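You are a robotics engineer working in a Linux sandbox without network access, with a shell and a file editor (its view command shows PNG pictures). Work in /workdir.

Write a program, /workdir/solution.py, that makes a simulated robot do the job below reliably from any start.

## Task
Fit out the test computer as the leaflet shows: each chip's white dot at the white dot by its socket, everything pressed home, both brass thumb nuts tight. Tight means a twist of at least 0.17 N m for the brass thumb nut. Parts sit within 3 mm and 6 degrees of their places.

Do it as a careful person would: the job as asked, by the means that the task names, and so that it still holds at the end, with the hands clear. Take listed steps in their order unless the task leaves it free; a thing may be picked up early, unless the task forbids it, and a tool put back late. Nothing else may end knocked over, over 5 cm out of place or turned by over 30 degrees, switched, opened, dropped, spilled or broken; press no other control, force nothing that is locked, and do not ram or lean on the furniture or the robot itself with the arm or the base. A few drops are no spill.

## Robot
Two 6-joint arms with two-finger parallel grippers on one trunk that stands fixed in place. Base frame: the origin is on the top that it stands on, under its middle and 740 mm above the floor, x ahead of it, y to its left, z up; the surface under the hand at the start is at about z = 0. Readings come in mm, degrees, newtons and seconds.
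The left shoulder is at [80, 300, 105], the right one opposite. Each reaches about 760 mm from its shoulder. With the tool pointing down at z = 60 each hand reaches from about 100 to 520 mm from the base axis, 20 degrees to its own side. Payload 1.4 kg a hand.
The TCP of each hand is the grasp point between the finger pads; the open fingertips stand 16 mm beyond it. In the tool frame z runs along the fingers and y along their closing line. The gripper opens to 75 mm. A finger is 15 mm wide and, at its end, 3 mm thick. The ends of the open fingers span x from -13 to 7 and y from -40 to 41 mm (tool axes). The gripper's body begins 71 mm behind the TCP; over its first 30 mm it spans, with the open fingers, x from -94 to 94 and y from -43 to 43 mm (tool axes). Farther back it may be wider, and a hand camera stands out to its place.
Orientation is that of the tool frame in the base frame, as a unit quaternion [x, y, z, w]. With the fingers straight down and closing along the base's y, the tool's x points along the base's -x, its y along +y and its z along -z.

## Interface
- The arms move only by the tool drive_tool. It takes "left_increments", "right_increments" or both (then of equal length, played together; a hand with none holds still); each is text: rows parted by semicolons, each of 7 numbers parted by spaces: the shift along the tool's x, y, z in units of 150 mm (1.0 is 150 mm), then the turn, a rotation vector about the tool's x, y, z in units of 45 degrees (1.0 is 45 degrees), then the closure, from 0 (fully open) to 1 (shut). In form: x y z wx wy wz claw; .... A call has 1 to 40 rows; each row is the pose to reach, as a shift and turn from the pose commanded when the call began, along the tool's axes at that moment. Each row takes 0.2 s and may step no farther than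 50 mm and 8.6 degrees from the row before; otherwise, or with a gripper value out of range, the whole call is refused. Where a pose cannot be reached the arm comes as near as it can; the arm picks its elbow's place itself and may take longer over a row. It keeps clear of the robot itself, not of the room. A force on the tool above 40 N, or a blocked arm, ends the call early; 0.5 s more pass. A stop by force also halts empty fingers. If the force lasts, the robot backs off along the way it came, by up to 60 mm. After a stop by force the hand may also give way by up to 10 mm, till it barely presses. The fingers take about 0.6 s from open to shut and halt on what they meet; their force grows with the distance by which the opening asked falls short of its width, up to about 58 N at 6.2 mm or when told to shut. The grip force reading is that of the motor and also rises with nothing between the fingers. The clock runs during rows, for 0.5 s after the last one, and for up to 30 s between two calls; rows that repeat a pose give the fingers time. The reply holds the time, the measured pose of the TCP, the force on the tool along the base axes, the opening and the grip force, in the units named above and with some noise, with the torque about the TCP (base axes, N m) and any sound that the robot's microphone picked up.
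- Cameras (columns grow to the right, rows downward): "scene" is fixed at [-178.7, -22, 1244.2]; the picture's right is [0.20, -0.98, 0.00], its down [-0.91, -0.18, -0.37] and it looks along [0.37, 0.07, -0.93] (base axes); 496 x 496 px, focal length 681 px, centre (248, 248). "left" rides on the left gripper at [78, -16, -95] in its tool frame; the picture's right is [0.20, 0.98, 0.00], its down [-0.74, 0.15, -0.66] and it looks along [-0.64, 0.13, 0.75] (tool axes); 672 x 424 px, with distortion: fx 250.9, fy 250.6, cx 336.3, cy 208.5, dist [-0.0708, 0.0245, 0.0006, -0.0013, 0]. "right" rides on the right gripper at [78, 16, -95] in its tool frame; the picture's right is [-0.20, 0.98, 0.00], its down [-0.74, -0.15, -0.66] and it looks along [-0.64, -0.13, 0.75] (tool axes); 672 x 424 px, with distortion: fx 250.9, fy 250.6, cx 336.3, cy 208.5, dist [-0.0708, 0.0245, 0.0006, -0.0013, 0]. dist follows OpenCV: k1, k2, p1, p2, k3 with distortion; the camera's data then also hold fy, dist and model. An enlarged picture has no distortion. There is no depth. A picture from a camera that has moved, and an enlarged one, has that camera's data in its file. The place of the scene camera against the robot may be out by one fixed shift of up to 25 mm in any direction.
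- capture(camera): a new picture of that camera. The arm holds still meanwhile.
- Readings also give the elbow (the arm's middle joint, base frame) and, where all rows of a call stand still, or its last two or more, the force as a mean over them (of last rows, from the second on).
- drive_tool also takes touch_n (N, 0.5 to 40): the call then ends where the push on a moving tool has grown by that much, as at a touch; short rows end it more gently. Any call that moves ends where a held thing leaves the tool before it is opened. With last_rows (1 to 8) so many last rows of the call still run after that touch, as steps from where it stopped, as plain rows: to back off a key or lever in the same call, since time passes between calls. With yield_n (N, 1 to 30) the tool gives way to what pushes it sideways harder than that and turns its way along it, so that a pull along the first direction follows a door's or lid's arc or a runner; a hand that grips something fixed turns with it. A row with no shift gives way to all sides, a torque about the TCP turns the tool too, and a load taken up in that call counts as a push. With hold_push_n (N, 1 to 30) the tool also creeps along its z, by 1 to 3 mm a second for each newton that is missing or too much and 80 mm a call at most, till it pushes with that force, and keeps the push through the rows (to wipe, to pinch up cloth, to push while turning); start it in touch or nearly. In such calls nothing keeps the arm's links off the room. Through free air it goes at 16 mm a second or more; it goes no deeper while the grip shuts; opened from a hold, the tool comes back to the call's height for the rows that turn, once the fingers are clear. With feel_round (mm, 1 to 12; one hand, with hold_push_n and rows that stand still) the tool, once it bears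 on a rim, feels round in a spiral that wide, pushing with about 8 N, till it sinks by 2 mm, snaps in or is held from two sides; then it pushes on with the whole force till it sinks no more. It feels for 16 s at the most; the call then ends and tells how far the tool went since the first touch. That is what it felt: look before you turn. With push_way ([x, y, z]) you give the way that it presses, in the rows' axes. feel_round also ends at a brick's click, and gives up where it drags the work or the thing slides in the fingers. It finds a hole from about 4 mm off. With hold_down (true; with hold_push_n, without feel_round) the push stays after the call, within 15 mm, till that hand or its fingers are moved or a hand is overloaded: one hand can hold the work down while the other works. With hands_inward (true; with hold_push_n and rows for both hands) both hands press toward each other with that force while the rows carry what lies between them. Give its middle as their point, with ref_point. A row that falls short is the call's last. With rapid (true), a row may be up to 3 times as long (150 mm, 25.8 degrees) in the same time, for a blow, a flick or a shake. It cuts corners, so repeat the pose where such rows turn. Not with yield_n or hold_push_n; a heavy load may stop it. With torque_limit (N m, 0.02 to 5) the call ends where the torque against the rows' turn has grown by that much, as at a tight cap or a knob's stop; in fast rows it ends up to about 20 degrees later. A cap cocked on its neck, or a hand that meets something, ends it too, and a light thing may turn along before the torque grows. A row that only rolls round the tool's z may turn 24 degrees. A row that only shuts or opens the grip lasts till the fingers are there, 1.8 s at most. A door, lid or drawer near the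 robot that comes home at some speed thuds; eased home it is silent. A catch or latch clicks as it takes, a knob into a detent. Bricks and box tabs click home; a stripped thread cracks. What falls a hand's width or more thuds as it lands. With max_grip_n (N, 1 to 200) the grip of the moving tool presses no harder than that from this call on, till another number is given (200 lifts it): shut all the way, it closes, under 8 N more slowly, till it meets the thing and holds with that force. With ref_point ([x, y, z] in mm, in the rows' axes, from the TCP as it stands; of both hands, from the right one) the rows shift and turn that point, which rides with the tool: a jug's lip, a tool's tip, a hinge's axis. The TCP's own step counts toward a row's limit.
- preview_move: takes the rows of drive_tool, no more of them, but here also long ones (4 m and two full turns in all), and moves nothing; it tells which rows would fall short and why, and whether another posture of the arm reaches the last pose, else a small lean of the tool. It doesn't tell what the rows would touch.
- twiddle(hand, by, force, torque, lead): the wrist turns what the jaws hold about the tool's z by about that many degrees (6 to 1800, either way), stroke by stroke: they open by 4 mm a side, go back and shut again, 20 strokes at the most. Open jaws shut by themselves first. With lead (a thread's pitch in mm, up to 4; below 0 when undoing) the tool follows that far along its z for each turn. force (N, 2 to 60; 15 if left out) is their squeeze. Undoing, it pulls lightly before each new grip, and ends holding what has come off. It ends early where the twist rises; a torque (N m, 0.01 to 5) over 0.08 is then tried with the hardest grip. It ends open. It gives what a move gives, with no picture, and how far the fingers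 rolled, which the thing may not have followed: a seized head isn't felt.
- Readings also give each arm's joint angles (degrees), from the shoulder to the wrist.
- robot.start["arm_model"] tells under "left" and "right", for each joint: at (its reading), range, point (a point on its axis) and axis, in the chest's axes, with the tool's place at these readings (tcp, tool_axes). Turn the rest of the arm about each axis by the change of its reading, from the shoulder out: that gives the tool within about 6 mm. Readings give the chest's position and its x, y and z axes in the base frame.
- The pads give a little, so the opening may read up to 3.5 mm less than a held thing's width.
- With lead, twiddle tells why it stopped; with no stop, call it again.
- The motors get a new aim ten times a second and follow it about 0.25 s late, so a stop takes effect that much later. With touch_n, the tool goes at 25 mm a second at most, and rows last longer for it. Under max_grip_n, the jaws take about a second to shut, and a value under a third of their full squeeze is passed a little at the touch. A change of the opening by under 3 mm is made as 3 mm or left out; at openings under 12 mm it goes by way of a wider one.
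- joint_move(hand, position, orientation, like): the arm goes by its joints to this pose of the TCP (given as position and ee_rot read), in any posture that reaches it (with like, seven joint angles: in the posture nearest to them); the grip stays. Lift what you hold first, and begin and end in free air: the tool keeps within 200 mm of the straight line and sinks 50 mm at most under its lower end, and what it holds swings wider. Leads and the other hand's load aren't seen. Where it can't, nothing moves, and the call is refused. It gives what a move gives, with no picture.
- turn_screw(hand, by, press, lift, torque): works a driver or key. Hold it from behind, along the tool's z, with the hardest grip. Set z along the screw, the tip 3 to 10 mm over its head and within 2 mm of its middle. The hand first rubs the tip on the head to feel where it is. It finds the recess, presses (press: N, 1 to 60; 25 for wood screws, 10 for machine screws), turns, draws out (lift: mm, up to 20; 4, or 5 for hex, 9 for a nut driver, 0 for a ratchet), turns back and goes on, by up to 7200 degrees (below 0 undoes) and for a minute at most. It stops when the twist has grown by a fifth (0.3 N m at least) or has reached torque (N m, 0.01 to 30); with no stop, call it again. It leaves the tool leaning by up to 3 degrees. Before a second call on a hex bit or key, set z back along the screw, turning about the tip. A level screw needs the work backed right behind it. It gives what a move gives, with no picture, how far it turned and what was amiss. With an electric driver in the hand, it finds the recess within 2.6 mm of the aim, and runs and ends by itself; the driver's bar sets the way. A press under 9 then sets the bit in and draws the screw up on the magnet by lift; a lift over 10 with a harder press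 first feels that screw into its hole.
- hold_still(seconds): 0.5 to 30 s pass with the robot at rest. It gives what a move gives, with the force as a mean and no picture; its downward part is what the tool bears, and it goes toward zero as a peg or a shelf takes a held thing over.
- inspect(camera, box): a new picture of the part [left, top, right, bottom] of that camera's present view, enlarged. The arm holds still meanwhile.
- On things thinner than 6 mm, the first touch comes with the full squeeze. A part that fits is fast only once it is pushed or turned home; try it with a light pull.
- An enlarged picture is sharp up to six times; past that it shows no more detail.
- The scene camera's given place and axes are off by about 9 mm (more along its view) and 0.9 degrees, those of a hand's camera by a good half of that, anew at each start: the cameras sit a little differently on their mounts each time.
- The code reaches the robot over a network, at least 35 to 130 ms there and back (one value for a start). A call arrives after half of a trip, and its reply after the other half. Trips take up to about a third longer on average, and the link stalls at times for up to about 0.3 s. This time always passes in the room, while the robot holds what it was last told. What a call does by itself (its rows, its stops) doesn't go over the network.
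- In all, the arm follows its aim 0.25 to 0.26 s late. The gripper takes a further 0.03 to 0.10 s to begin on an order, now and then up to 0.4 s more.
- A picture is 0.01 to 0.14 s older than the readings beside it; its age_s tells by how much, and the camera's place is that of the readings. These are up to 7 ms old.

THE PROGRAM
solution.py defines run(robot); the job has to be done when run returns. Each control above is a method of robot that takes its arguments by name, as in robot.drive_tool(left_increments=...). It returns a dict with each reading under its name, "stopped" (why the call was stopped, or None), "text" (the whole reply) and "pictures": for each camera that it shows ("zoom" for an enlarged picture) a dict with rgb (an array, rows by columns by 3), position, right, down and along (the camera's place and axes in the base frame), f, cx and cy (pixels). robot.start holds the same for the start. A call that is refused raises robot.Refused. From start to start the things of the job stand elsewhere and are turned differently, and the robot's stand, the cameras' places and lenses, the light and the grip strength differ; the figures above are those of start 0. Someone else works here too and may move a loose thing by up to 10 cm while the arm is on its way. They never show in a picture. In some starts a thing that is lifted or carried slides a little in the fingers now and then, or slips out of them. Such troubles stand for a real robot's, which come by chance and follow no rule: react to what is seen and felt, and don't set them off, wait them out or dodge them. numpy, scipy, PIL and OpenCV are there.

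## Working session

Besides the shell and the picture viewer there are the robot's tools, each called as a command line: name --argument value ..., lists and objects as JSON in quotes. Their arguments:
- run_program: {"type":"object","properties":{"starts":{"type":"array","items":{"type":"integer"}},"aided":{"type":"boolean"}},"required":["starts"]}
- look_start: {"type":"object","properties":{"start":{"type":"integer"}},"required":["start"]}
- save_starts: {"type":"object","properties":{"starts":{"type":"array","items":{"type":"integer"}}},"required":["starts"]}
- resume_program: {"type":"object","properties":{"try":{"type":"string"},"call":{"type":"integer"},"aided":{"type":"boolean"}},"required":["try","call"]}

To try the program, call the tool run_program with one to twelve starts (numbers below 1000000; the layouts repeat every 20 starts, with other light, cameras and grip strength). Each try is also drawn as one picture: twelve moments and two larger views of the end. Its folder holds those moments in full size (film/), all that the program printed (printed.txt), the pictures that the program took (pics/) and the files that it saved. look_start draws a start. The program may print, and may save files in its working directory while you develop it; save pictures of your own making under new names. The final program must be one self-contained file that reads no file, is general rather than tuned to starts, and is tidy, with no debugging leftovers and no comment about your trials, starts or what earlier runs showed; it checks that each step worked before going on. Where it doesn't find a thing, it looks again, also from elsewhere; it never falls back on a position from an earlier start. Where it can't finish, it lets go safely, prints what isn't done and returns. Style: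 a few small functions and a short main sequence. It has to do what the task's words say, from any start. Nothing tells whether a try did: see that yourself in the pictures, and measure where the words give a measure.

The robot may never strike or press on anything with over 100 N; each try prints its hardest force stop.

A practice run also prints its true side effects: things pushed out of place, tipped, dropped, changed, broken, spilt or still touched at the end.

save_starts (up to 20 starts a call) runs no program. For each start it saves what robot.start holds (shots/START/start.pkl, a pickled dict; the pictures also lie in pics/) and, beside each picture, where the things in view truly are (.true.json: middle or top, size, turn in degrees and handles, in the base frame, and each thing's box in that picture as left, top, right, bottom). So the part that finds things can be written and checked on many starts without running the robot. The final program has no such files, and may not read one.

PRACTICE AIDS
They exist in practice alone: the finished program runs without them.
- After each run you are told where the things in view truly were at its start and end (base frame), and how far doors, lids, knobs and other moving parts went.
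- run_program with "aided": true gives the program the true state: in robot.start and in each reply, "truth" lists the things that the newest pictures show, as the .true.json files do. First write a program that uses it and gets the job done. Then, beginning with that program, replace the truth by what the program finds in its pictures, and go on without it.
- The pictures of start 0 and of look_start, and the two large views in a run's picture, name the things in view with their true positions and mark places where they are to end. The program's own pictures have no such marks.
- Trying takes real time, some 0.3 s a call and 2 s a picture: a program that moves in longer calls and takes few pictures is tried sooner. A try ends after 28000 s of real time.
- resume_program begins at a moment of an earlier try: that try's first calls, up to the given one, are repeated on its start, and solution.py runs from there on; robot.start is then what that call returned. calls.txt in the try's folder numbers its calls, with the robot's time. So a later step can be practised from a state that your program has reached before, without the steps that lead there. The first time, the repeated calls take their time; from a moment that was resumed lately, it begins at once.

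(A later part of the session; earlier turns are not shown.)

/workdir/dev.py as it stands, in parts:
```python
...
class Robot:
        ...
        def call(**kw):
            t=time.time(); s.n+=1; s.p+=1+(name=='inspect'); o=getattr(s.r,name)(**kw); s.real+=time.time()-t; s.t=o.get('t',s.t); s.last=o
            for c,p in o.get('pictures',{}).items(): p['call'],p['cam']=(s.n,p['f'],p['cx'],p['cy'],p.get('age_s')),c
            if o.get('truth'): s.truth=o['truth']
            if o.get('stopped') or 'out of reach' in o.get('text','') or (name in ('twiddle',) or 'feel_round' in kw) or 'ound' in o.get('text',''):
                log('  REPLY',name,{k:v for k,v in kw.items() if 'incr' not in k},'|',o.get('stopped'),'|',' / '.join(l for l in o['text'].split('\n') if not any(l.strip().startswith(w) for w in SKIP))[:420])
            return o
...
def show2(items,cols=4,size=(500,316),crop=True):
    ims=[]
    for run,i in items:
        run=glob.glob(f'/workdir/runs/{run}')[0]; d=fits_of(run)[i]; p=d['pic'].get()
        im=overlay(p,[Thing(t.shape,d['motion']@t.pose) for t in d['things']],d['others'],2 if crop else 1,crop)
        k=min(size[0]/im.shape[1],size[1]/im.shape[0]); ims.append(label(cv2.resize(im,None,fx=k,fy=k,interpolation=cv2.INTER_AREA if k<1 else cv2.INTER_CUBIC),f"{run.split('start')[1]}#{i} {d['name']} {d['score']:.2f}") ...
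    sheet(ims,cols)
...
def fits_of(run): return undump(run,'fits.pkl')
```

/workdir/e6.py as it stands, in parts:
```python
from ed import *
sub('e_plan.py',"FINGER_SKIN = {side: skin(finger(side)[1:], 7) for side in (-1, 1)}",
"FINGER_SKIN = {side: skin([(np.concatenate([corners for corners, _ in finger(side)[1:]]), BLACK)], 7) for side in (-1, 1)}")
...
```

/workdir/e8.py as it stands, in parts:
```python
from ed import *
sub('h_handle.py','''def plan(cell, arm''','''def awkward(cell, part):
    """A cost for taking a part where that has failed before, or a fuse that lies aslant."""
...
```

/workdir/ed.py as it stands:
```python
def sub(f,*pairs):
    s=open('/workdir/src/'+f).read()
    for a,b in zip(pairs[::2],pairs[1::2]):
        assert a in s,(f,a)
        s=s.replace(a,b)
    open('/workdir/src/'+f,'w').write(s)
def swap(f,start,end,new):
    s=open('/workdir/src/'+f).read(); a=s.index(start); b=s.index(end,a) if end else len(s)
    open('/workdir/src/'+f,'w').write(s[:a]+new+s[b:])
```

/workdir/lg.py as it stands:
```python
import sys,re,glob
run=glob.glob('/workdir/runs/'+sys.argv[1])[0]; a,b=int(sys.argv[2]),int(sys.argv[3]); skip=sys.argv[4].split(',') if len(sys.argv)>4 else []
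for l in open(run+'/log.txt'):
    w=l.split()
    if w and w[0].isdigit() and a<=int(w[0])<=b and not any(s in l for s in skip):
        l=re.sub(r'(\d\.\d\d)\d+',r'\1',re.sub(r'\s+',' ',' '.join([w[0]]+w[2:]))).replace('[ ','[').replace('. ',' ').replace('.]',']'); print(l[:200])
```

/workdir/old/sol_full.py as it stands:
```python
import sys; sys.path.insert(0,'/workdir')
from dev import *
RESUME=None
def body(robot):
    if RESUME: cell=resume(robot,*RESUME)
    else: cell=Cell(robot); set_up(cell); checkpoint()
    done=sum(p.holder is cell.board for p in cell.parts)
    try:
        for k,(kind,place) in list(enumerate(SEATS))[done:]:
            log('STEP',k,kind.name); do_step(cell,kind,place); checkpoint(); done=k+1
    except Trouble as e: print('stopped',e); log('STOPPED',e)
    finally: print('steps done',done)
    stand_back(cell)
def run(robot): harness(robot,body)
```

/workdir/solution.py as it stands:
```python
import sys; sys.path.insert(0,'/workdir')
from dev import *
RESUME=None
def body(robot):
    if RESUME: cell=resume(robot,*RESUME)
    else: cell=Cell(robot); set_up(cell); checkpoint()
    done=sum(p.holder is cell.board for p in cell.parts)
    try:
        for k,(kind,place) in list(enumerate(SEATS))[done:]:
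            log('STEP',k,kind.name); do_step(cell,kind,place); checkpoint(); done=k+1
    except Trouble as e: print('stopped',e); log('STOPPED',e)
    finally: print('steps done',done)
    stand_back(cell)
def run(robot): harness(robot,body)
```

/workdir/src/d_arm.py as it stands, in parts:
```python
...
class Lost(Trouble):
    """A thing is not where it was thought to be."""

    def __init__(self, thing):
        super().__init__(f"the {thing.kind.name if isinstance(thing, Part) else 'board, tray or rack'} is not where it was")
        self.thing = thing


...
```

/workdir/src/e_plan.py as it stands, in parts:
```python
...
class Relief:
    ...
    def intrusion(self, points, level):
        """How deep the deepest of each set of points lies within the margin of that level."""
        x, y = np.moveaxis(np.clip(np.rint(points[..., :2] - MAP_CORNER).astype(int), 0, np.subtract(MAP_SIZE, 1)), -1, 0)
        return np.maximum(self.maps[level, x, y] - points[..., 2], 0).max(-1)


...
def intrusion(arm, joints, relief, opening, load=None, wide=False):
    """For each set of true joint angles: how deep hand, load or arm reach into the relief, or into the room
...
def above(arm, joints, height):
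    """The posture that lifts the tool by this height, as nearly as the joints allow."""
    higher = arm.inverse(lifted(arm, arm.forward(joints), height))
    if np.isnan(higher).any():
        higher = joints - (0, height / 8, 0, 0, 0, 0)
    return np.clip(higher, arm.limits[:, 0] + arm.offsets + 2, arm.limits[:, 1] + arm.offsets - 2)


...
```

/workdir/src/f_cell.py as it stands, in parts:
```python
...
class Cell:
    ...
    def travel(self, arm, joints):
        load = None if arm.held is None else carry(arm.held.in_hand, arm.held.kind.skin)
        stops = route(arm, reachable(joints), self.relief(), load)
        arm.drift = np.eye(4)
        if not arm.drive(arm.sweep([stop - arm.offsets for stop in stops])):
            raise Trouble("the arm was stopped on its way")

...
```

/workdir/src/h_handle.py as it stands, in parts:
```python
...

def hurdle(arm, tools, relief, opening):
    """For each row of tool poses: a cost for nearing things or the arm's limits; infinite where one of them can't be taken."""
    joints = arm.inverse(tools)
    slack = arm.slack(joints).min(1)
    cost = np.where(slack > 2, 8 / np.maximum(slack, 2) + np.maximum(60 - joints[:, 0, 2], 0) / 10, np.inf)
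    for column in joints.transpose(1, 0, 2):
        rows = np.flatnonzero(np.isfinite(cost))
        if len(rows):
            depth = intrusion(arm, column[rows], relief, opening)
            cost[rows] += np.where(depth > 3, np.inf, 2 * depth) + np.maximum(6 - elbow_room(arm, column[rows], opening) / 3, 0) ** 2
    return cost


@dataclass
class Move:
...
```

```bash
cd /workdir; cat > e9.py <<'E'
from ed import *
sub('e_plan.py','''    if np.isnan(higher).any():
        higher = joints - (0, height / 8, 0, 0, 0, 0)
''','''    higher = np.where(np.isnan(higher).any(-1, keepdims=True), joints - (0, height / 8, 0, 0, 0, 0), higher)
''')
sub('h_handle.py','''def hurdle(arm, tools, relief, opening):
    """For each row of tool poses: a cost for nearing things or the arm's limits; infinite where one of them can't be taken."""''',
'''def hurdle(arm, tools, relief, opening):
    """For each row of tool poses: a cost for nearing things or the arm's limits; infinite where one of them can't be taken,
    or the first one can't be come at from above."""''',
'''opening) / 3, 0) ** 2
    return cost''','''opening) / 3, 0) ** 2
    rows = np.flatnonzero(np.isfinite(cost))
    if len(rows):
        cost[rows[intrusion(arm, above(arm, joints[rows, 0], 65), relief, opening, wide=True) > 2]] = np.inf
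    return cost''')
E
python e9.py; M=0 N=18 python feas.py '055_*' '041_start[2345]' '040_start[178]' '040_start1[24]' '041_start1[367]'
```

```text
040_start1 pro:l1/-0 vid:l1/-0 ROM:l1/-0 ROM:l1/-0 clo:l1/-0 fus:lodgeTrue4>l4/-0*/-0 fus:DRAG[70.  0.]l5/18*>l6/-0>l4/-38/10 hea:l7/-30*>l1/-0 mem:l1/-0 mem:l1/-0 mem:l1/-0 mem:l1/-0 red:l1/-0 yel:l1/-0 blu:l1/-0 cla:l2/-0 thu:l2/-10 thu:l2/-0 23s
040_start12 pro:l4/-30 vid:l1/-0 ROM:l1/-0 ROM:l2/-10 clo:l1/-0 fus:l6/20/-20 fus:l17/-30*>l4/-30/-0 hea:l7/-46>l1/-0 mem:r2/-10 mem:r2/-0 mem:r1/-0 mem:r1/-0 red:r5/-38 yel:r4/-30 blu:r4/-30 cla:l3/-10 thu:r6/-46 thu:r5/-38 22s
040_start14 pro:l1/-0 vid:l1/-0 ROM:l2/-0 ROM:l2/-0 clo:l8/10 fus:lodgeTrue4>l4/-0*/-0 fus:l8/15/20 hea:l3/-10 mem:l1/-0 mem:l1/-0 mem:l1/-0 mem:l1/-0 red:l1/-0 yel:l2/-0 blu:l1/-0 cla:l5/-0 thu:l2/-10 thu:l2/-0 11s
040_start7 pro:l4/-30 vid:l1/-0 ROM:l1/-0 ROM:l2/-10 clo:l8/24 fus:r5/-30/-0 fus:l12/-10*>r4/24/-0 hea:l1/-0 mem:r2/-0 mem:r1/-0 mem:r1/-0 mem:r1/-0 red:r4/-30 yel:r4/-30 blu:r3/-20 cla:l5/-10 thu:l5/-38 thu:r4/-30 16s
040_start8 pro:l1/-0 vid:l1/-0 ROM:l1/-0 ROM:l5/10 clo:l8/-0 fus:lodgeFalse10>l6/15*/15 fus:l12/-30*>l5/-0/-0 hea:l1/-0 mem:l2/-0 mem:l2/-0 mem:l2/-0 mem:l2/-0 red:l3/-10 yel:l4/-20 blu:l3/-10 cla:l2/-10 thu:l3/-10 thu:l3/-10 17s
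041_start13 pro:l4/-30 vid:l1/-0 ROM:l1/-0 ROM:l2/-10 clo:l1/-0 fus:r5/-38/-0 fus:l4/-38/-0 hea:l1/-0 mem:r1/-0 mem:r1/-0 mem:r1/-0 mem:r7/15 red:r4/-30 yel:r4/-30 blu:r3/-20 cla:l3/-10 thu:r5/-38 thu:r4/-30 14s
041_start16 pro:l4/-30 vid:l1/-0 ROM:l1/-0 ROM:l2/-10 clo:l1/-0 fus:r9/-30/-30 fus:l10/-10*>l4/-30/-0 hea:l5/-30>l1/-0 mem:r2/-10 mem:r2/-0 mem:r1/-0 mem:r1/-0 red:r4/-30 yel:FAIL blu:r4/-20 cla:l4/-30 thu:l5/-30 thu:r4/-30 20s
041_start17 pro:l1/-0 vid:l1/-0 ROM:l1/-0 ROM:l8/10 clo:l1/-0 fus:l5/30/-20 fus:l4/-38/-0 hea:l1/-0 mem:l1/-0 mem:l1/-0 mem:l1/-0 mem:l1/-0 red:l2/-10 yel:l3/-10 blu:l2/-10 cla:l2/-0 thu:l2/-10 thu:l4/-30 11s
041_start2 pro:l1/-0 vid:l1/-0 ROM:l1/-0 ROM:l1/-0 clo:l1/-0 fus:l5/24/-20 fus:l18/-30>l9/-30/-30 hea:l2/10 mem:l2/-0 mem:l1/-0 mem:l1/-0 mem:l1/-0 red:l3/-10 yel:l3/-20 blu:l3/-10 cla:l2/-10 thu:l3/-10 thu:l3/-0 14s
041_start3 pro:l1/-0 vid:l1/-0 ROM:l2/-0 ROM:l2/-10 clo:l1/-0 fus:lodgeTrue6>l4/-0*/-0 fus:l12/27*>l4/-38/10 hea:l1/-0 mem:l1/-0 mem:l1/-0 mem:l1/-0 mem:l1/-0 red:l1/-0 yel:l1/-0 blu:l1/-0 cla:l3/-20 thu:l2/-10 thu:l2/-0 16s
041_start4 pro:l4/-30 vid:l1/-0 ROM:l1/-0 ROM:l2/-10 clo:l1/-0 fus:l7/-20/-20 fus:l9/20/20 hea:l7/-10*>l1/-0 mem:r2/-0 mem:r1/-0 mem:r1/-0 mem:r1/-0 red:r4/-30 yel:r4/-30 blu:r3/-20 cla:l4/-38 thu:r5/-38 thu:r4/-30 15s
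041_start5 pro:l4/-30 vid:l1/-0 ROM:l2/-0 ROM:l2/-10 clo:l1/-0 fus:l7/24/-20 fus:l9/-30/-30 hea:l2/-10 mem:r2/-0 mem:r1/-0 mem:r1/-0 mem:r1/-0 red:r4/-30 yel:r4/-30 blu:r3/-20 cla:l3/-20 thu:l5/-38 thu:r4/-30 11s
055_start0 pro:l4/-30 vid:l1/-0 ROM:l1/-0 ROM:l3/-10 clo:l3/-0>l1/-0 fus:l6/-38/20 fus:DRAG[ 12. -69.]l6/0*>r9/-30/-30 hea:l1/-0 mem:r2/-0 mem:r1/-0 mem:r1/-0 mem:r1/-0 red:r4/-30 yel:r4/-30 blu:r3/-20 cla:l3/-10 thu:r5/-46 thu:r4/-30 21s
055_start10 pro:l1/-0 vid:l1/-0 ROM:l2/-0 ROM:l2/-10 clo:l1/-0 fus:lodgeTrue9>l4/-0*/-0 fus:DRAG[-33. -12.]l5/13*>l7/-0/-0 hea:l9/20*>l1/-0 mem:l1/-0 mem:l1/-0 mem:l1/-0 mem:l1/-0 red:l2/-0 yel:l2/-0 blu:l2/-0 cla:l2/-10 thu:l3/-10 thu:l2/-0 23s
055_start11 pro:l1/-0 vid:l1/-0 ROM:l1/-0 ROM:l3/10 clo:l1/-0 fus:DRAG[ 12. -69.]l6/-0*>l7/-0/-20 fus:DRAG[66. 24.]l32/30*(r5,29)>l11/20/20 hea:l3/-10 mem:l1/-0 mem:l1/-0 mem:l1/-0 mem:l1/-0 red:l2/-10 yel:l4/-30 blu:l3/-20 cla:l3/-20 thu:l2/-0 thu:l2/-0 21s
055_start15 pro:l1/-0 vid:l1/-0 ROM:l3/-10 ROM:l4/-20 clo:l1/-0 fus:lodgeTrue7>l4/-0*/-0 fus:l11/-20*>l4/-38/10 hea:l20/27*>l1/-0 mem:l1/-0 mem:l1/-0 mem:l1/-0 mem:l1/-0 red:l1/-0 yel:l1/-0 blu:l1/-0 cla:l2/-0 thu:l2/-10 thu:l2/-0 20s
055_start19 pro:l2/10 vid:l1/-0 ROM:l1/-0 ROM:l3/-0 clo:l1/-0 fus:lodgeTrue4>l4/-0*/-0 fus:l4/-38/10 hea:l1/-0 mem:l1/-0 mem:l1/-0 mem:l1/-0 mem:l1/-0 red:l1/-0 yel:l2/-0 blu:l2/-0 cla:l2/-0 thu:l2/-0 thu:l2/-0 12s
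055_start9 pro:l4/-30 vid:l1/-0 ROM:l1/-0 ROM:l2/-10 clo:l1/-0 fus:DRAG[ 54. -45.]l8/15*>l6/20/-20 fus:l17/-0*>l6/-0/-0 hea:l6/-38>l1/-0 mem:r1/-0 mem:r1/-0 mem:r1/-0 mem:r4/15 red:r4/-30 yel:r4/-20 blu:r3/-20 cla:l3/-20 thu:r5/-38 thu:r4/-30 28s
```

```bash
cd /workdir; cp old/sol_full.py solution.py
```

```text
(no output)
```

run_program --starts '[0,9,10,11,15,19]' --aided true

```text
start 0: the program ran to its end; ended at 3371 s after 1593 calls; force stops 0; side effects: none; picture: runs/056_start0/film.png
truly, at the start (base frame, mm): card clamp bar middle [471.0, 128.0, 4.0], turned -160.0 degrees; processor chip middle [260.0, 240.0, 16.0], turned -68.0 degrees; video chip middle [328.0, 312.0, 16.0], turned 112.0 degrees; test rom chip middle [232.0, 308.0, 16.0], turned 112.0 degrees; test rom chip middle [276.0, 319.0, 16.0], turned -68.0 degrees; clock chip middle [338.0, 227.0, 9.0], turned 161.0 degrees; heat sink middle [466.0, 234.0, 6.0], turned -108.0 degrees; blade fuse middle [135.0, 266.0, 3.0], turned -176.0 degrees; blade fuse middle [367.0, 178.0, 3.0], turned -164.0 degrees; memory module middle [184.0, -258.0, 20.0], turned -79.0 degrees; memory module middle [211.0, -252.0, 20.0], turned -79.0 degrees; memory module middle [239.0, -247.0, 20.0], turned -79.0 degrees; memory module middle [266.0, -242.0, 20.0], turned -79.0 degrees; blue plug-in card middle [335.0, -229.0, 41.0], turned -79.0 degrees; yellow plug-in card middle [368.0, -222.0, 41.0], turned -79.0 degrees; red plug-in card middle [301.0, -235.0, 41.0], turned -79.0 degrees
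truly, at the end (base frame, mm): card clamp bar middle [362.0, 86.0, 90.0], turned -90.0 degrees; processor chip middle [278.0, 119.0, 20.0], turned -90.0 degrees; video chip middle [277.0, 47.0, 20.0], turned -90.0 degrees; test rom chip middle [277.0, -66.0, 20.0], turned -90.0 degrees; test rom chip middle [277.0, -15.0, 20.0], turned -90.0 degrees; clock chip middle [238.0, 123.0, 23.0], turned -90.0 degrees; heat sink middle [277.0, 47.0, 29.0], turned -90.0 degrees; blade fuse middle [239.0, 15.0, 27.0], turned 90.0 degrees; blade fuse middle [239.0, 57.0, 27.0], turned 90.0 degrees; memory module middle [328.0, -38.0, 29.0], turned -90.0 degrees; memory module middle [352.0, -38.0, 29.0], turned -90.0 degrees; memory module middle [400.0, -38.0, 29.0], turned -90.0 degrees; memory module middle [376.0, -37.0, 29.0], turned -90.0 degrees; blue plug-in card middle [334.0, 85.0, 52.0], turned -90.0 degrees; yellow plug-in card middle [360.0, 85.0, 52.0], turned -90.0 degrees; red plug-in card middle [386.0, 85.0, 52.0], turned -90.0 degrees
steps done 18
calls 1593 robot s 3371 real 2017 (in calls 1567) cpu 345

start 9: the program ran to its end; ended at 2019 s after 1032 calls; force stops 1, the hardest at 40 N; side effects: none; picture: runs/056_start9/film.png
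truly, at the start (base frame, mm): card clamp bar middle [466.0, 159.0, 4.0], turned 174.0 degrees; processor chip middle [240.0, 222.0, 16.0], turned -90.0 degrees; video chip middle [330.0, 263.0, 16.0], turned 90.0 degrees; test rom chip middle [240.0, 296.0, 16.0], turned 90.0 degrees; test rom chip middle [285.0, 289.0, 16.0], turned -90.0 degrees; clock chip middle [285.0, 221.0, 18.0], turned -90.0 degrees; heat sink middle [340.0, 380.0, 6.0], turned 10.0 degrees; blade fuse middle [363.0, 181.0, 3.0], turned -69.0 degrees; memory module middle [208.0, -200.0, 20.0], turned -102.0 degrees; memory module middle [235.0, -206.0, 20.0], turned -102.0 degrees; memory module middle [262.0, -211.0, 20.0], turned -102.0 degrees; blue plug-in card middle [331.0, -225.0, 41.0], turned -102.0 degrees; yellow plug-in card middle [364.0, -232.0, 41.0], turned -102.0 degrees; red plug-in card middle [297.0, -219.0, 41.0], turned -102.0 degrees; brass thumb nut middle [456.0, -41.0, 7.0], turned 53.0 degrees; brass thumb nut middle [453.0, -93.0, 7.0], turned -10.0 degrees
truly, at the end (base frame, mm): card clamp bar middle [466.0, 159.0, 4.0], turned 174.0 degrees; processor chip middle [269.0, 120.0, 20.0], turned -88.0 degrees; video chip middle [272.0, 48.0, 20.0], turned -88.0 degrees; test rom chip middle [276.0, -65.0, 20.0], turned -87.0 degrees; test rom chip middle [274.0, -14.0, 20.0], turned -88.0 degrees; clock chip middle [229.0, 122.0, 23.0], turned -87.0 degrees; heat sink middle [276.0, 43.0, 30.0], turned -90.0 degrees; blade fuse middle [233.0, 56.0, 27.0], turned 92.0 degrees; blade fuse middle [235.0, 14.0, 27.0], turned -88.0 degrees; memory module middle [326.0, -34.0, 29.0], turned -88.0 degrees; memory module middle [350.0, -34.0, 29.0], turned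 -88.0 degrees; memory module middle [374.0, -32.0, 29.0], turned -88.0 degrees; memory module middle [398.0, -32.0, 29.0], turned -88.0 degrees; blue plug-in card middle [330.0, -225.0, 41.0], turned -102.0 degrees; yellow plug-in card middle [364.0, -232.0, 41.0], turned -102.0 degrees; red plug-in card middle [94.0, 12.0, 2.0], turned -85.0 degrees
stopped the red card can't be fitted
steps done 12
calls 1032 robot s 2019 real 1362 (in calls 997) cpu 256

start 10: the program ran to its end; ended at 2335 s after 1213 calls; force stops 0; side effects: none; picture: runs/056_start10/film.png
truly, at the start (base frame, mm): card clamp bar middle [467.0, 375.0, 4.0], turned 6.0 degrees; processor chip middle [123.0, 545.0, 16.0], turned -96.0 degrees; video chip middle [217.0, 575.0, 16.0], turned 84.0 degrees; test rom chip middle [131.0, 618.0, 16.0], turned 84.0 degrees; test rom chip middle [175.0, 606.0, 16.0], turned -96.0 degrees; clock chip middle [168.0, 539.0, 18.0], turned -96.0 degrees; heat sink middle [132.0, 379.0, 6.0], turned 172.0 degrees; blade fuse middle [134.0, 691.0, 3.0], turned -45.0 degrees; blade fuse middle [227.0, 492.0, 4.0], turned -166.0 degrees; memory module middle [181.0, 64.0, 20.0], turned -86.0 degrees; memory module middle [209.0, 66.0, 20.0], turned -86.0 degrees; memory module middle [237.0, 68.0, 20.0], turned -86.0 degrees; memory module middle [265.0, 71.0, 20.0], turned -86.0 degrees; blue plug-in card middle [334.0, 76.0, 41.0], turned -86.0 degrees; yellow plug-in card middle [368.0, 78.0, 41.0], turned -86.0 degrees; red plug-in card middle [301.0, 73.0, 41.0], turned -86.0 degrees
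truly, at the end (base frame, mm): card clamp bar middle [467.0, 375.0, 4.0], turned 6.0 degrees; processor chip middle [277.0, 418.0, 20.0], turned -90.0 degrees; test rom chip middle [277.0, 233.0, 20.0], turned -90.0 degrees; test rom chip middle [277.0, 284.0, 20.0], turned -90.0 degrees; clock chip middle [237.0, 422.0, 23.0], turned -90.0 degrees; heat sink middle [277.0, 346.0, 29.0], turned -90.0 degrees; blade fuse middle [239.0, 356.0, 27.0], turned -90.0 degrees; blade fuse middle [239.0, 314.0, 27.0], turned -90.0 degrees; memory module middle [400.0, 262.0, 29.0], turned -90.0 degrees; memory module middle [376.0, 262.0, 29.0], turned -90.0 degrees; memory module middle [328.0, 262.0, 29.0], turned -90.0 degrees; blue plug-in card middle [119.0, 29.0, 2.0], turned -118.0 degrees; yellow plug-in card middle [360.0, 385.0, 52.0], turned -90.0 degrees; red plug-in card middle [386.0, 385.0, 52.0], turned -90.0 degrees; brass thumb nut middle [450.0, 245.0, 7.0], turned -74.0 degrees; brass thumb nut middle [449.0, 147.0, 7.0], turned 15.0 degrees
stopped the blue card can't be fitted
steps done 14
calls 1213 robot s 2335 real 1687 (in calls 1237) cpu 337

start 11: the program ran to its end; ended at 2091 s after 952 calls; force stops 0; side effects: none; picture: runs/056_start11/film.png
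truly, at the start (base frame, mm): card clamp bar middle [83.0, 100.0, 4.0], turned 127.0 degrees; processor chip middle [172.0, 376.0, 16.0], turned -83.0 degrees; video chip middle [257.0, 427.0, 16.0], turned 97.0 degrees; test rom chip middle [164.0, 449.0, 16.0], turned 97.0 degrees; test rom chip middle [209.0, 448.0, 16.0], turned -83.0 degrees; clock chip middle [217.0, 380.0, 18.0], turned -83.0 degrees; heat sink middle [413.0, 299.0, 6.0], turned -165.0 degrees; blade fuse middle [-23.0, 412.0, 3.0], turned -52.0 degrees; blade fuse middle [126.0, 233.0, 3.0], turned 89.0 degrees; memory module middle [167.0, -54.0, 20.0], turned -108.0 degrees; memory module middle [194.0, -63.0, 20.0], turned -108.0 degrees; memory module middle [221.0, -71.0, 20.0], turned -108.0 degrees; memory module middle [247.0, -80.0, 20.0], turned -108.0 degrees; blue plug-in card middle [314.0, -101.0, 41.0], turned -108.0 degrees; yellow plug-in card middle [346.0, -111.0, 41.0], turned -108.0 degrees; red plug-in card middle [281.0, -91.0, 41.0], turned -108.0 degrees
truly, at the end (base frame, mm): card clamp bar middle [83.0, 100.0, 4.0], turned 127.0 degrees; test rom chip middle [229.0, 137.0, 20.0], turned -89.0 degrees; test rom chip middle [230.0, 86.0, 20.0], turned -89.0 degrees; heat sink middle [228.0, 199.0, 29.0], turned 91.0 degrees; blade fuse middle [191.0, 166.0, 26.0], turned -89.0 degrees; blade fuse middle [190.0, 208.0, 27.0], turned 91.0 degrees; memory module middle [352.0, 117.0, 29.0], turned -89.0 degrees; memory module middle [328.0, 117.0, 29.0], turned -89.0 degrees; memory module middle [280.0, 116.0, 29.0], turned -89.0 degrees; memory module middle [304.0, 116.0, 29.0], turned -89.0 degrees; blue plug-in card middle [373.0, -4.0, 51.0], turned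 -95.0 degrees; yellow plug-in card middle [407.0, -7.0, 50.0], turned -95.0 degrees; red plug-in card middle [339.0, -1.0, 53.0], turned -95.0 degrees; brass thumb nut middle [403.0, 111.0, 7.0], turned -23.0 degrees; control panel middle [305.0, -288.0, 28.0], turned 0.0 degrees; panel rest middle [305.0, -288.0, 13.0], turned 0.0 degrees
stopped the red card can't be fitted
steps done 12
calls 952 robot s 2091 real 1281 (in calls 786) cpu 379

start 15: the program ran to its end; ended at 950 s after 496 calls; force stops 0; side effects: none; picture: runs/056_start15/film.png
truly, at the start (base frame, mm): card clamp bar middle [151.0, 489.0, 4.0], turned -139.0 degrees; processor chip middle [245.0, 593.0, 16.0], turned -106.0 degrees; video chip middle [343.0, 607.0, 16.0], turned 74.0 degrees; test rom chip middle [265.0, 664.0, 16.0], turned 74.0 degrees; test rom chip middle [307.0, 645.0, 16.0], turned -106.0 degrees; clock chip middle [288.0, 580.0, 18.0], turned -106.0 degrees; heat sink middle [137.0, 336.0, 6.0], turned 92.0 degrees; blade fuse middle [474.0, 453.0, 3.0], turned 146.0 degrees; blade fuse middle [415.0, 595.0, 9.0], turned 28.0 degrees; memory module middle [108.0, 87.0, 20.0], turned -95.0 degrees; memory module middle [136.0, 85.0, 20.0], turned -95.0 degrees; memory module middle [163.0, 82.0, 20.0], turned -95.0 degrees; memory module middle [191.0, 80.0, 20.0], turned -95.0 degrees; blue plug-in card middle [261.0, 74.0, 41.0], turned -95.0 degrees; yellow plug-in card middle [295.0, 71.0, 41.0], turned -95.0 degrees; red plug-in card middle [227.0, 77.0, 41.0], turned -95.0 degrees
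truly, at the end (base frame, mm): card clamp bar middle [151.0, 489.0, 4.0], turned -139.0 degrees; processor chip middle [277.0, 418.0, 20.0], turned -90.0 degrees; test rom chip middle [265.0, 664.0, 16.0], turned 74.0 degrees; test rom chip middle [307.0, 645.0, 16.0], turned -106.0 degrees; clock chip middle [288.0, 580.0, 18.0], turned -106.0 degrees; blade fuse middle [474.0, 453.0, 3.0], turned 146.0 degrees; blade fuse middle [415.0, 595.0, 9.0], turned 28.0 degrees; memory module middle [108.0, 87.0, 20.0], turned -95.0 degrees; memory module middle [136.0, 85.0, 20.0], turned -95.0 degrees; memory module middle [163.0, 82.0, 20.0], turned -95.0 degrees; memory module middle [191.0, 80.0, 20.0], turned -95.0 degrees; blue plug-in card middle [261.0, 74.0, 41.0], turned -95.0 degrees; yellow plug-in card middle [295.0, 71.0, 41.0], turned -95.0 degrees; red plug-in card middle [227.0, 77.0, 41.0], turned -95.0 degrees; brass thumb nut middle [414.0, 161.0, 7.0], turned 139.0 degrees; brass thumb nut middle [384.0, 107.0, 7.0], turned -51.0 degrees
stopped the video chip can't be fitted
steps done 1
calls 496 robot s 950 real 658 (in calls 333) cpu 217

start 19: the program ran to its end; ended at 811 s after 406 calls; force stops 0; side effects: none; picture: runs/056_start19/film.png
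truly, at the start (base frame, mm): card clamp bar middle [427.0, 225.0, 4.0], turned -14.0 degrees; processor chip middle [73.0, 457.0, 16.0], turned -88.0 degrees; video chip middle [162.0, 500.0, 16.0], turned 92.0 degrees; test rom chip middle [71.0, 531.0, 16.0], turned 92.0 degrees; test rom chip middle [116.0, 525.0, 16.0], turned -88.0 degrees; clock chip middle [118.0, 457.0, 18.0], turned -88.0 degrees; heat sink middle [304.0, 540.0, 6.0], turned -97.0 degrees; blade fuse middle [372.0, 481.0, 3.0], turned -97.0 degrees; blade fuse middle [110.0, 624.0, 3.0], turned -1.0 degrees; memory module middle [124.0, 62.0, 20.0], turned -100.0 degrees; memory module middle [152.0, 57.0, 20.0], turned -100.0 degrees; memory module middle [179.0, 52.0, 20.0], turned -100.0 degrees; memory module middle [207.0, 47.0, 20.0], turned -100.0 degrees; blue plug-in card middle [276.0, 36.0, 41.0], turned -100.0 degrees; yellow plug-in card middle [309.0, 30.0, 41.0], turned -100.0 degrees; red plug-in card middle [242.0, 41.0, 41.0], turned -100.0 degrees
truly, at the end (base frame, mm): card clamp bar middle [427.0, 225.0, 4.0], turned -14.0 degrees; processor chip middle [227.0, 368.0, 20.0], turned -91.0 degrees; test rom chip middle [227.0, 234.0, 20.0], turned -90.0 degrees; test rom chip middle [227.0, 183.0, 20.0], turned -90.0 degrees; clock chip middle [187.0, 372.0, 23.0], turned -91.0 degrees; heat sink middle [304.0, 540.0, 6.0], turned -97.0 degrees; blade fuse middle [189.0, 306.0, 26.0], turned 90.0 degrees; blade fuse middle [108.0, 622.0, 3.0], turned 4.0 degrees; memory module middle [124.0, 62.0, 20.0], turned -100.0 degrees; memory module middle [152.0, 57.0, 20.0], turned -100.0 degrees; memory module middle [179.0, 52.0, 20.0], turned -100.0 degrees;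 memory module middle [207.0, 47.0, 20.0], turned -100.0 degrees; blue plug-in card middle [276.0, 36.0, 41.0], turned -100.0 degrees; yellow plug-in card middle [309.0, 30.0, 41.0], turned -100.0 degrees; red plug-in card middle [242.0, 41.0, 41.0], turned -100.0 degrees; brass thumb nut middle [377.0, 102.0, 7.0], turned -109.0 degrees
stopped the fuse can't be fitted
steps done 6
calls 406 robot s 811 real 498 (in calls 288) cpu 118
```

```bash
cd /workdir; python summ.py '056_*' | grep -v "#[0-4] .* s0.[0-9]([0-9.]*)$" | sed 's/Trouble(//g; s/ is not where it was//g' | cut -c1-520
```

```text
== 056_start0
269 #5 fuse L t-38 stood-23 SLID. SLID... p20=-0.7 s-0.6(0.62)
316 #6 fuse L(DRAG) t0 look look R(relay) t-38 L t-38 SLID <stopped in row 4 (left hand): @372> stood-1... p20=-10.4 s0.0(0.00) s0.0(0.00) s0.0(0.00) s0.0(0.00) !!@398 Lost('the fuse') look look L t-10 stood-11.. p20=-0.5 s0.0(0.88)
449 #7 heat L t-0.. s0.3(0.81) s0.3(0.93)
478 #8 memor R t-0 !!@489 Lost('the memory module') look R t-0 !!@505 Lost('the memory module') look R t-20 !!@522 Lost('the memory module') look R t-10... p22=0.7 p29=0.6 s0.7(0.56)
558 #9 memor R t-0... p22=-0.1 s0.4(0.51)
586 #10 memor R t-0 SLID... p22=-0.4 s-0.1(0.58)
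616 #11 memor R t-0 SLID.... p22=-0.7 s0.3(0.62)
645 #12 red R t-30 SLID..... p26=4.0 <stopped in row 40 (right hand)@682> p33=3.8....... !!@720 "the red card can't be lined up"). SLID... p26=3.9 p33=3.5....... !!@778 "the red card can't be lined up").... p26=11.7 <stopped in row 40 (right hand)@801> p33=11.5.... p26=3.1 p33=3.3....... !!@857 "the red card can't be lined up")... p26=10.4 <stopped in row 40 (right hand)@874> p33=10.9... p26=10.9 <stopped in row 40 (right hand)@889> p33=10.7... p26=10.6 <stopped in row 40 (right hand)@905> p33=10.7..... p26=11.0 <s
1073 #13 yello R t-30... p26=2.7 <stopped in row 3 (right hand):@1103> p33=2.7..... SLID.. p26=2.5 p33=2.3 s0.4(0.75)
1148 #14 blue R t-20.... p26=1.8 p33=1.5 s0.6(0.40)
1185 #15 clamp L t-10.... p3=0.8 s-0.0(0.63)
1221 #16 thumb L t-30... p-4=6.3 stroke-120.0..37.5 s-0.4(0.89) s-0.4(0.84) s-0.5(0.85) s-0.4(0.86) s-0.5(0.91) s-0.5(0.86) s-0.5(0.83) s-0.4(0.81) s-0.7(0.84) s-0.4(0.78) s-0.1(0.86) s0.1(0.84) T-0.04 T-0.02 T0.04 T0.03 T0.01 T0.02 T0.04 T0.01 T-0.02 T-0.01 s-0.4(0.89) T-0.06 T0.01 T-0.01 T-0.05 T0.01 T0.02 T0.08 T0.04 T-0.01 T-0.02 s-1.3(0.84) T0.00 T0.05 T-0.01 T0.10 T0.39 s-1.0(0.89) T0.20 T0.39
1371 #17 thumb R t-30... p-4=10.5.. p-4=8.6.. SLID.. p-4=17.4... p-4=15.8.. p-4=13.5.. p-4=7.4 stroke-127.5..15.0 s-0.1(0.82) s-0.5(0.88) s-0.3(0.83) s-0.3(0.84) s-0.5(0.80) s-0.4(0.82) s-0.3(0.84) s-0.5(0.86) s-0.2(0.89) s-0.5(0.89) s-0.3(0.83) s-0.5(0.83) s-0.3(0.82) s-0.4(0.73) T0.01 T-0.03 T0.04 T0.05 T0.00 T0.04 T0.02 T0.07 T-0.02 s-0.4(0.85) T-0.01 T0.01 T0.05 T-0.05 T0.00 T0.03 T0.02 T0.11 T0.25 s-0.4(0.88) T0.30
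== 056_start10
149 #1 video L t-0.. s1.2(1.00) s-0.2(1.00)
266 #5 fuse L t-46 SLID stood-3.. p20=-0.9 s0.1(0.92) L t-0 SLID... p20=4.9 p27=4.9 SLID.. p20=4.4 p27=4.7. p20=4.5 p27=4.1.. p20=-2.2 s-0.8(0.91)
362 #6 fuse L(DRAG) t10 look look L(relay) t-20 L t-10 SLID stood-4.. p20=-1.2 s-0.1(0.92)
436 #7 heat L(relay) t20 L t-0 SLID... s0.2(0.83) s0.2(0.88)
481 #8 memor L t-0.... p22=0.7 p29=0.7 s0.3(0.78)
514 #9 memor L t-0.. SLID p22=-0.1 s0.3(0.79)
539 #10 memor L t-0.. p22=1.0 p29=0.9 s-0.1(0.76)
567 #11 memor L t-0... p22=1.1 p29=1.1 s0.1(0.75)
594 #12 red L t-0... p26=0.4 s-0.7(0.91)
622 #13 yello L t-0... p26=1.5 p33=1.6 s-0.6(0.89)
654 #14 blue L t-0.. p26=8.6 p33=8.3... p26=8.2 p33=7.9..... p26=8.2 p33=7.6... p26=7.1 p33=7.4. p26=7.1 p33=7.0... SLID p26=10.0 p33=9.5 !!@757 'the blue card does not go in').. p26=6.6 p33=6.5. p26=6.2 p33=6.3... p26=6.2 p33=6.3... p26=6.2 p33=6.1... p26=5.8 p33=5.3.... p26=5.4 p33=5.4 !!@844 'the blue card does not go in')... p26=5.4 p33=5.0.... p26=4.9 p33=4.0... p26=4.4 p33=4.0.... p26=3.9 p33=4.0.. p26=3.7 p33=3.7.. p26=4.0 p33=3.9 !!@942 'the blue card does not go in').. p26=3.7 p33=3.4.... p26=5.2 p33=4.4..
== 056_start11
101 #0 proce L t-0... s1.0(0.84) s-0.2(0.88)
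291 #5 fuse L(DRAG) t-0 look look L t15 stood-21... p20=0.5 s0.4(0.82)
352 #6 fuse L(DRAG) t30 look look L t15 stood-22 SLID. SLID. SLID. SLID p20=-2.3 s0.4(0.89)
413 #7 heat L t-10 SLID.. s-0.1(0.66) s0.1(0.75)
443 #8 memor L t-0 SLID... p22=-0.5 s0.7(0.62)
470 #9 memor L t-0... p22=1.0 p29=0.8 s0.5(0.67)
501 #10 memor L t-0 !!@511 Lost('the memory module') look look L t-10... p22=0.7 s0.3(0.60)
545 #11 memor L t-0....... !!@594 "the memory module can't be lined up")... p22=7.2 p29=6.2. p22=7.3 SLID p29=6.5... p22=6.4 p29=5.9.. p22=5.0 p29=5.0.... p22=-0.5 s0.5(0.57)
672 #12 red L t-10 !!@675 Lost('the board, tray or rack') look look look look look look look look look look look look look NOROUTE@711 NOROUTE@711 NOROUTE@711 look look look look !!@721 'no red card is in sight') look look look look look look look look look look look look look look look look look NOROUTE@767 look look !!@771 'no red card is in sight') look look look look look look NOROUTE@790 NOROUTE@790 look look look look NOROUTE@800 look look look look look NOROUTE@814 look !!@816 'no red card is in sight') look
== 056_start15
98 #0 proce L t-0.... s0.2(0.89) s-0.2(0.88)
131 #1 video L t-0... s2.0(0.96) s0.8(0.96) s1.1(0.90) !!@173 'the video chip is not home') L t10 !!@184 Lost('the video chip') look look look look look look look look look look look look look look look look look look look look !!@243 'no video chip is in sight') look look look look look look look look look look look look look look look look look look look look !!@297 'no video chip is in sight') look look look look look look look look look look look look look look look look look look look look !!@364 'no video chi
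== 056_start19
111 #0 proce L t10 SLID... s3.9(0.92) s2.2(0.90) s4.1(0.81) !!@152 'the processor is not home') L t-0... s-0.2(0.89) s-0.2(0.84)
321 #5 fuse L t-38 stood-12.. p20=-1.3 s0.6(0.95) L t-0.. SLID p20=1.7 SLID p27=1.0 s-0.2(0.91)
388 #6 fuse L t-38 NOROUTE@398 !!@398 'there is no clear way') NOROUTE@399 NOROUTE@399 !!@399 'there is no clear way') NOROUTE@400 NOROUTE@400 !!@400 'there is no clear way') NOROUTE@401 NOROUTE@401 !!@401 'there is no clear way') NOROUTE@402 NOROUTE@402 !!@402 'there is no clear way') NOROUTE@403 NOROUTE@403 !!@403 'there is no clear way') NOROUTE@404 NOROUTE@404
== 056_start9
225 #4 clock L t-0. SLID.. s0.8(0.86) s-0.1(0.94)
256 #5 fuse L(DRAG) t15 look look L t24 stood-21... SLID p20=-0.2 s0.5(0.76)
316 #6 fuse L(relay) t-20 L t-38 SLID stood-4.. p20=-0.3 s0.3(0.90)
369 #7 heat L t-30... s-0.1(0.61) s-0.1(0.57)
401 #8 memor R t-0... p22=0.0 s0.1(0.81)
429 #9 memor R t-0..... p22=0.0 s0.1(0.77)
461 #10 memor R t-0.. SLID.. p22=-1.1 s-0.0(0.75)
492 #11 memor R t15 SLID.... p22=-0.8 s-0.6(0.63)
524 #12 red R t-30.... p26=0.3 s1.1(0.75) !!@558 'the red card is not home') R t-30....... p26=-0.6 s1.3(0.80) !!@609 'the red card is not home') R t-30...... p26=5.8 p33=5.7... p26=6.4 <stopped in row 6 (right hand):@672> p33=5.9...... p26=5.8 <stopped in row 1 (right hand):@706> p33=6.0.... p26=5.8 <stopped in row 6 (right hand):@723> p33=6.1.... p26=6.5 <stopped in row 1 (right hand):@747> p33=5.9...... p26=6.5 <stopped in row 1 (right hand):@779> p33=6.0 !!@781 'the red card does not go in')... p26=6.0 <stopped
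```

```bash
cd /workdir; python lg.py 056_start10 654 690 "fit#" | cut -c1-150 | head -50; python - <<'E'
from dev import *
F=fits_of(glob.glob('/workdir/runs/056_start10')[0]); L=[i for i,d in enumerate(F) if d['pic'].call and 660<=d['pic'].call[0]<=690 and d['by']=='see_held'][::2]
F2=fits_of(glob.glob('/workdir/runs/056_start9')[0]); M=[i for i,d in enumerate(F2) if d['pic'].call and 552<=d['pic'].call[0]<=558 and d['by']in('see_held','see_seated')]
show2([('056_start10',i) for i in (L[1],L[2],L[-1])]+[('056_start9',M[-1])],2,(672,424),False)
E
```

```text
654 seen at seat 0.88 -0.55 [0.02 0 -0.58 0.03 0.13 -0.06]
654 CHECKPOINT
654 STEP 14 blue card
654 MOVE blue card left True grip 1.66 [340.71 71.05 7.5 0.87 -0.76 -86.17] [2.2 311.96] tilt -1.40e-14 [1 0 66]
664 gripped [0.67 -0 -0.04 0 0.37 0 ] 0.8
665 held [-3 7 -2] tilt 0 est 0 w 0.8 F [-0.3 -0.2 -1.1]
666 held [-8 5 -0] tilt 1 est 0 w 0.8 F [1.4 -0.7 -0.6]
667 miss [-1.45 1.47 -12.39 0.54 0.66 0.34] in hand [0.44 0.02 -0.04 -0.07 -0.72 -0.06]
668 held [-9 6 -1] tilt 1 est 1 w 0.8 F [0.9 0.2 -0.2]
669 held [-9 5 -1] tilt 1 est 1 w 0.8 F [0.4 1 -0.1]
670 held [-8 5 -0] tilt 1 est 1 w 0.8 F [-0.5 0.1 -0.5]
671 held [-9 6 -0] tilt 1 est 1 w 0.8 F [1 0.2 0.5]
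672 miss [-0.37 -0.41 0.51 0.02 0.38 -0.02] in hand [1.17 0.12 -0.04 0 -1.17 -0.17]
673 held [-9 5 0] tilt 0 est 1 w 0.8 F [1.1 -1.2 8 ]
674 held [-5 6 6] tilt 0 est 1 w 0.8 F [-1.7 -0.8 25.9]
675 held [-8 4 0] tilt 1 est 1 w 0.8 F [0.8 -0.8 6.6]
676 pushed 26 8.56 [-0.75 1.14 7.96 0.69 0.13 -0.03] [0.8 -0.8 6.6]
677 held [-5 7 7] tilt 1 est 1 w 0.8 F [-0.1 -0.9 32.1]
678 held [-9 4 0] tilt 1 est 1 w 0.8 F [-0.1 -1.4 6.3]
679 pushed 33 8.34 [0.44 0.76 7.68 0.75 -0.81 -0.24] [-0.1 -1.4 6.3]
680 held [-7 5 0] tilt 1 est 1 w 0.8 F [-2.2 -0.7 -0.9]
681 miss [1.57 -1.3 0.2 -0.63 -0.95 0.29] in hand [0.34 0.14 -0.03 0.02 -0.1 -0.27]
682 held [-8 5 -1] tilt 0 est 1 w 0.8 F [-0.3 1.9 0.7]
683 held [-8 5 0] tilt 0 est 1 w 0.8 F [0.6 1.2 -0.2]
684 held [-9 6 -0] tilt 0 est 0 w 0.8 F [0.9 -0.5 0.6]
685 held [-8 5 0] tilt 0 est 0 w 0.8 F [0.1 -0.5 0.5]
686 miss [-0.64 -0.17 0.19 0.17 0.36 -0.19] in hand [0.25 0.19 -0.04 0.04 -0.33 -0.18]
687 held [-8 6 -1] tilt 0 est 0 w 0.8 F [-0.3 0 -0.6]
688 held [-9 6 -1] tilt 0 est 0 w 0.8 F [0.6 0.5 0.1]
689 miss [-0.25 -0.5 -0.51 0.09 0.57 0.07] in hand [0.82 0.01 -0.03 -0.05 -0.97 -0.18]
690 held [-9 6 1] tilt 1 est 1 w 0.8 F [1.4 0 8.2]
```

View /workdir/v/a.png

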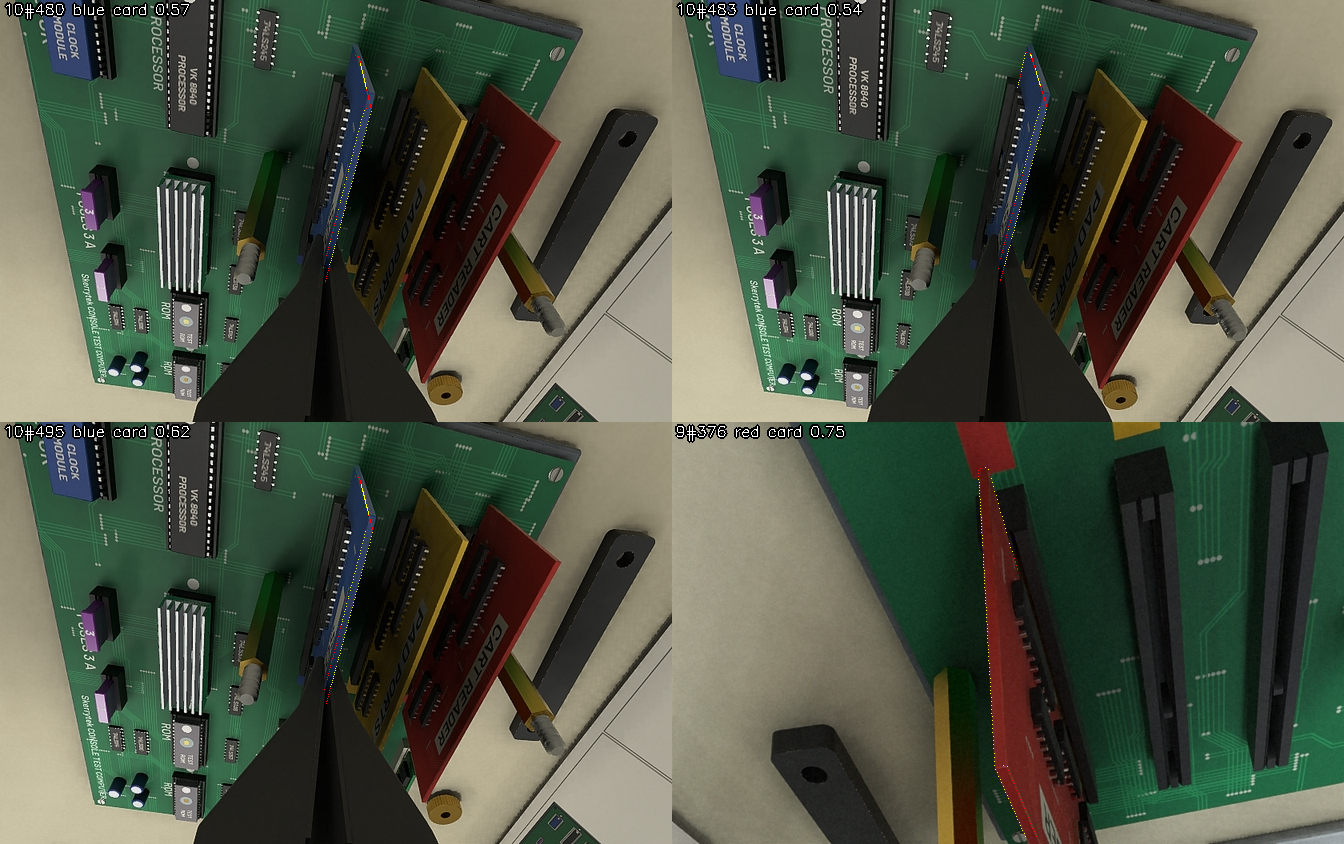

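```bash
cd /workdir; for r in "10 594 700" "0 645 690" "0 1073 1185" "9 524 680" "11 545 672"; do set -- $r; echo "== $1"; python lg.py 056_start$1 $2 $3 "fit#" | grep -B1 -E "pushed|gripped" | grep -v "^--" | grep -v "miss\|MOVE" | cut -c1-110 | awk '/held/{h=$3" "$4" "$5" t"$7" e"$9; next}{print $0, "| held", h}' | head -14; done
```

```text
== 10
604 gripped [-0.54 0 0.58 -0 0.36 -0 ] 0.8 | held 
619 pushed 26 0.38 [-0.17 0.36 0.24 0.17 0.05 0 ] [0.6 0.4 2.9] | held [-8 2 -0] t0 e1
633 gripped [0.2 0 -0.23 -0 0.23 -0 ] 0.8 | held [-8 2 -0] t0 e1
648 pushed 26 1.52 [-0.27 0.35 1.49 0.04 -0.03 -0.09] [0.2 1.2 3.2] | held [-8 2 -1] t0 e1
651 pushed 33 1.61 [-0.28 0.28 1.58 -0.04 0.03 -0.14] [-1.2 0 3.8] | held [-8 3 -1] t0 e1
664 gripped [0.67 -0 -0.04 0 0.37 0 ] 0.8 | held [-8 3 -1] t0 e1
676 pushed 26 8.56 [-0.75 1.14 7.96 0.69 0.13 -0.03] [0.8 -0.8 6.6] | held [-8 4 0] t1 e1
679 pushed 33 8.34 [0.44 0.76 7.68 0.75 -0.81 -0.24] [-0.1 -1.4 6.3] | held [-9 4 0] t1 e1
693 pushed 26 8.21 [0.32 0.62 7.36 0.97 -1.01 -0.14] [-1.9 -1.3 6.3] | held [-8 4 1] t1 e1
696 pushed 33 7.87 [-0.56 0.23 6.99 1.01 -0.16 -0.45] [-1.4 -1.6 6.3] | held [-8 5 -0] t2 e1
== 0
655 gripped [0.5 0 2.24 -0 -0.3 -0 ] 0.7 | held 
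681 pushed 26 3.96 [-1.15 -3.07 3.33 0.73 0.82 0.43] [-1.1 -1.2 1.9] | held [-7 8 -3] t1 e1
684 pushed 33 3.82 [-0.96 -2.52 3.13 0.81 0.81 0.42] [-2 -1.6 4.1] | held [-8 9 -2] t1 e1
== 0
1084 gripped [3.27 0 0.44 -0 0.41 -0 ] 0.7 | held 
1101 pushed 26 2.66 [-0.45 -1.43 2.31 0.42 0.77 0.15] [0.6 -1.2 2.6] | held [-6 4 -2] t1 e1
1105 pushed 33 2.68 [-0.38 -1.81 2.34 0.4 0.29 0.1 ] [-1.3 -2.6 1.3] | held [-6 4 -1] t1 e1
1141 pushed 26 2.51 [-0.34 -0.76 1.61 1.05 0.67 0.12] [-1.8 -2.2 -0.6] | held [-6 4 -1] t1 e1
1145 pushed 33 2.27 [-0.26 -0.78 1.47 0.93 0.61 0.06] [-2.5 -3.3 -0.2] | held [-5 4 -1] t1 e1
1158 gripped [1.74 -0 0.08 -0 0.07 -0 ] 0.7 | held [-5 4 -1] t1 e1
1179 pushed 26 1.78 [-0.16 0.28 1.15 0.73 -0.18 0.02] [-0.2 0.4 -0.5] | held [-7 4 -0] t0 e1
1182 pushed 33 1.52 [-0.07 0.03 0.95 0.66 -0.18 0.14] [-1.3 -1.9 -1.6] | held [-7 3 -0] t0 e0
== 9
534 gripped [-0.76 -0 1.47 -0 -0.25 -0 ] 0.8 | held 
555 pushed 26 0.28 [-0.11 -1.71 0.23 0.07 0.15 0.01] [0 0.6 1.9] | held [-6 21 1] t0 e0
569 gripped [1.31 0 0.71 -0 0.06 -0 ] 0.6 | held [-6 21 1] t0 e0
606 pushed 26 -0.64 [0.33 0.87 -1.14 0.58 0.18 0.08] [0 0.4 0.9] | held [-7 19 2] t0 e1
620 gripped [0.51 0 1.98 -0 -0.31 -0 ] 0.6 | held [-7 19 2] t0 e1
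652 pushed 26 5.82 [0.71 -0.53 5.41 0.45 -0.5 0.06] [-1.6 -1.5 1.2] | held [-6 18 4] t1 e1
656 pushed 33 5.68 [0.63 -0.7 5.33 0.4 -0.36 0.17] [-1.1 -1.5 1.5] | held [-6 18 4] t1 e1
670 pushed 26 6.44 [0.55 0.68 5.71 0.84 -0.22 0.03] [0.6 1.2 3.1] | held [-7 17 4] t0 e1
674 pushed 33 5.87 [0.27 0.44 5.3 0.66 0.01 0.02] [0.2 0.3 6.2] | held [-6 18 5] t0 e1
== 11
555 gripped [1.05 -0 0.48 0 0.2 -0 ] 3.1 | held 
608 pushed 22 7.16 [0.05 0.51 6.67 -0.62 -0.14 0.5 ] [-3.1 1.6 5.6] | held [4 -10 2] t2 e1
611 pushed 29 6.24 [0.18 0.21 5.79 -0.58 -0.27 0.55] [1.9 1.2 7.8] | held [5 -10 3] t2 e1
617 pushed 22 7.31 [-0.01 -0.14 6.98 -0.42 -0.07 0.51] [-1 1.7 5.6] | held [5 -11 1] t2 e1
620 SLID 0.59 0.74 | held [5 -11 1] t2 e1
620 pushed 29 6.49 [0.28 -1.63 4.64 -2.38 -0.4 0.04] [-0.3 2.1 5.3] | held [5 -11 1] t2 e1
633 pushed 22 6.39 [0.35 -1.16 5.76 -0.74 -1.84 0.37] [-2.8 2.9 4.7] | held [4 -10 4] t1 e1
636 pushed 29 5.89 [0.35 -1.73 5.12 -0.96 -0.91 0.48] [-1 1.3 3.8] | held [3 -10 3] t1 e1
647 pushed 22 4.97 [-1.09 0.21 4.97 0.07 -1.74 0.6 ] [0.8 -1.1 5.5] | held [3 -11 3] t0 e1
650 pushed 29 4.95 [-1.09 0.24 4.87 0.2 -1.86 0.34] [0.3 -1 5.3] | held [2 -10 3] t0 e1
669 pushed 22 -0.50 [0.41 -0.41 -0.58 0.12 -0.61 0.14] [0 0.8 2.8] | held [4 -10 3] t1 e1
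```

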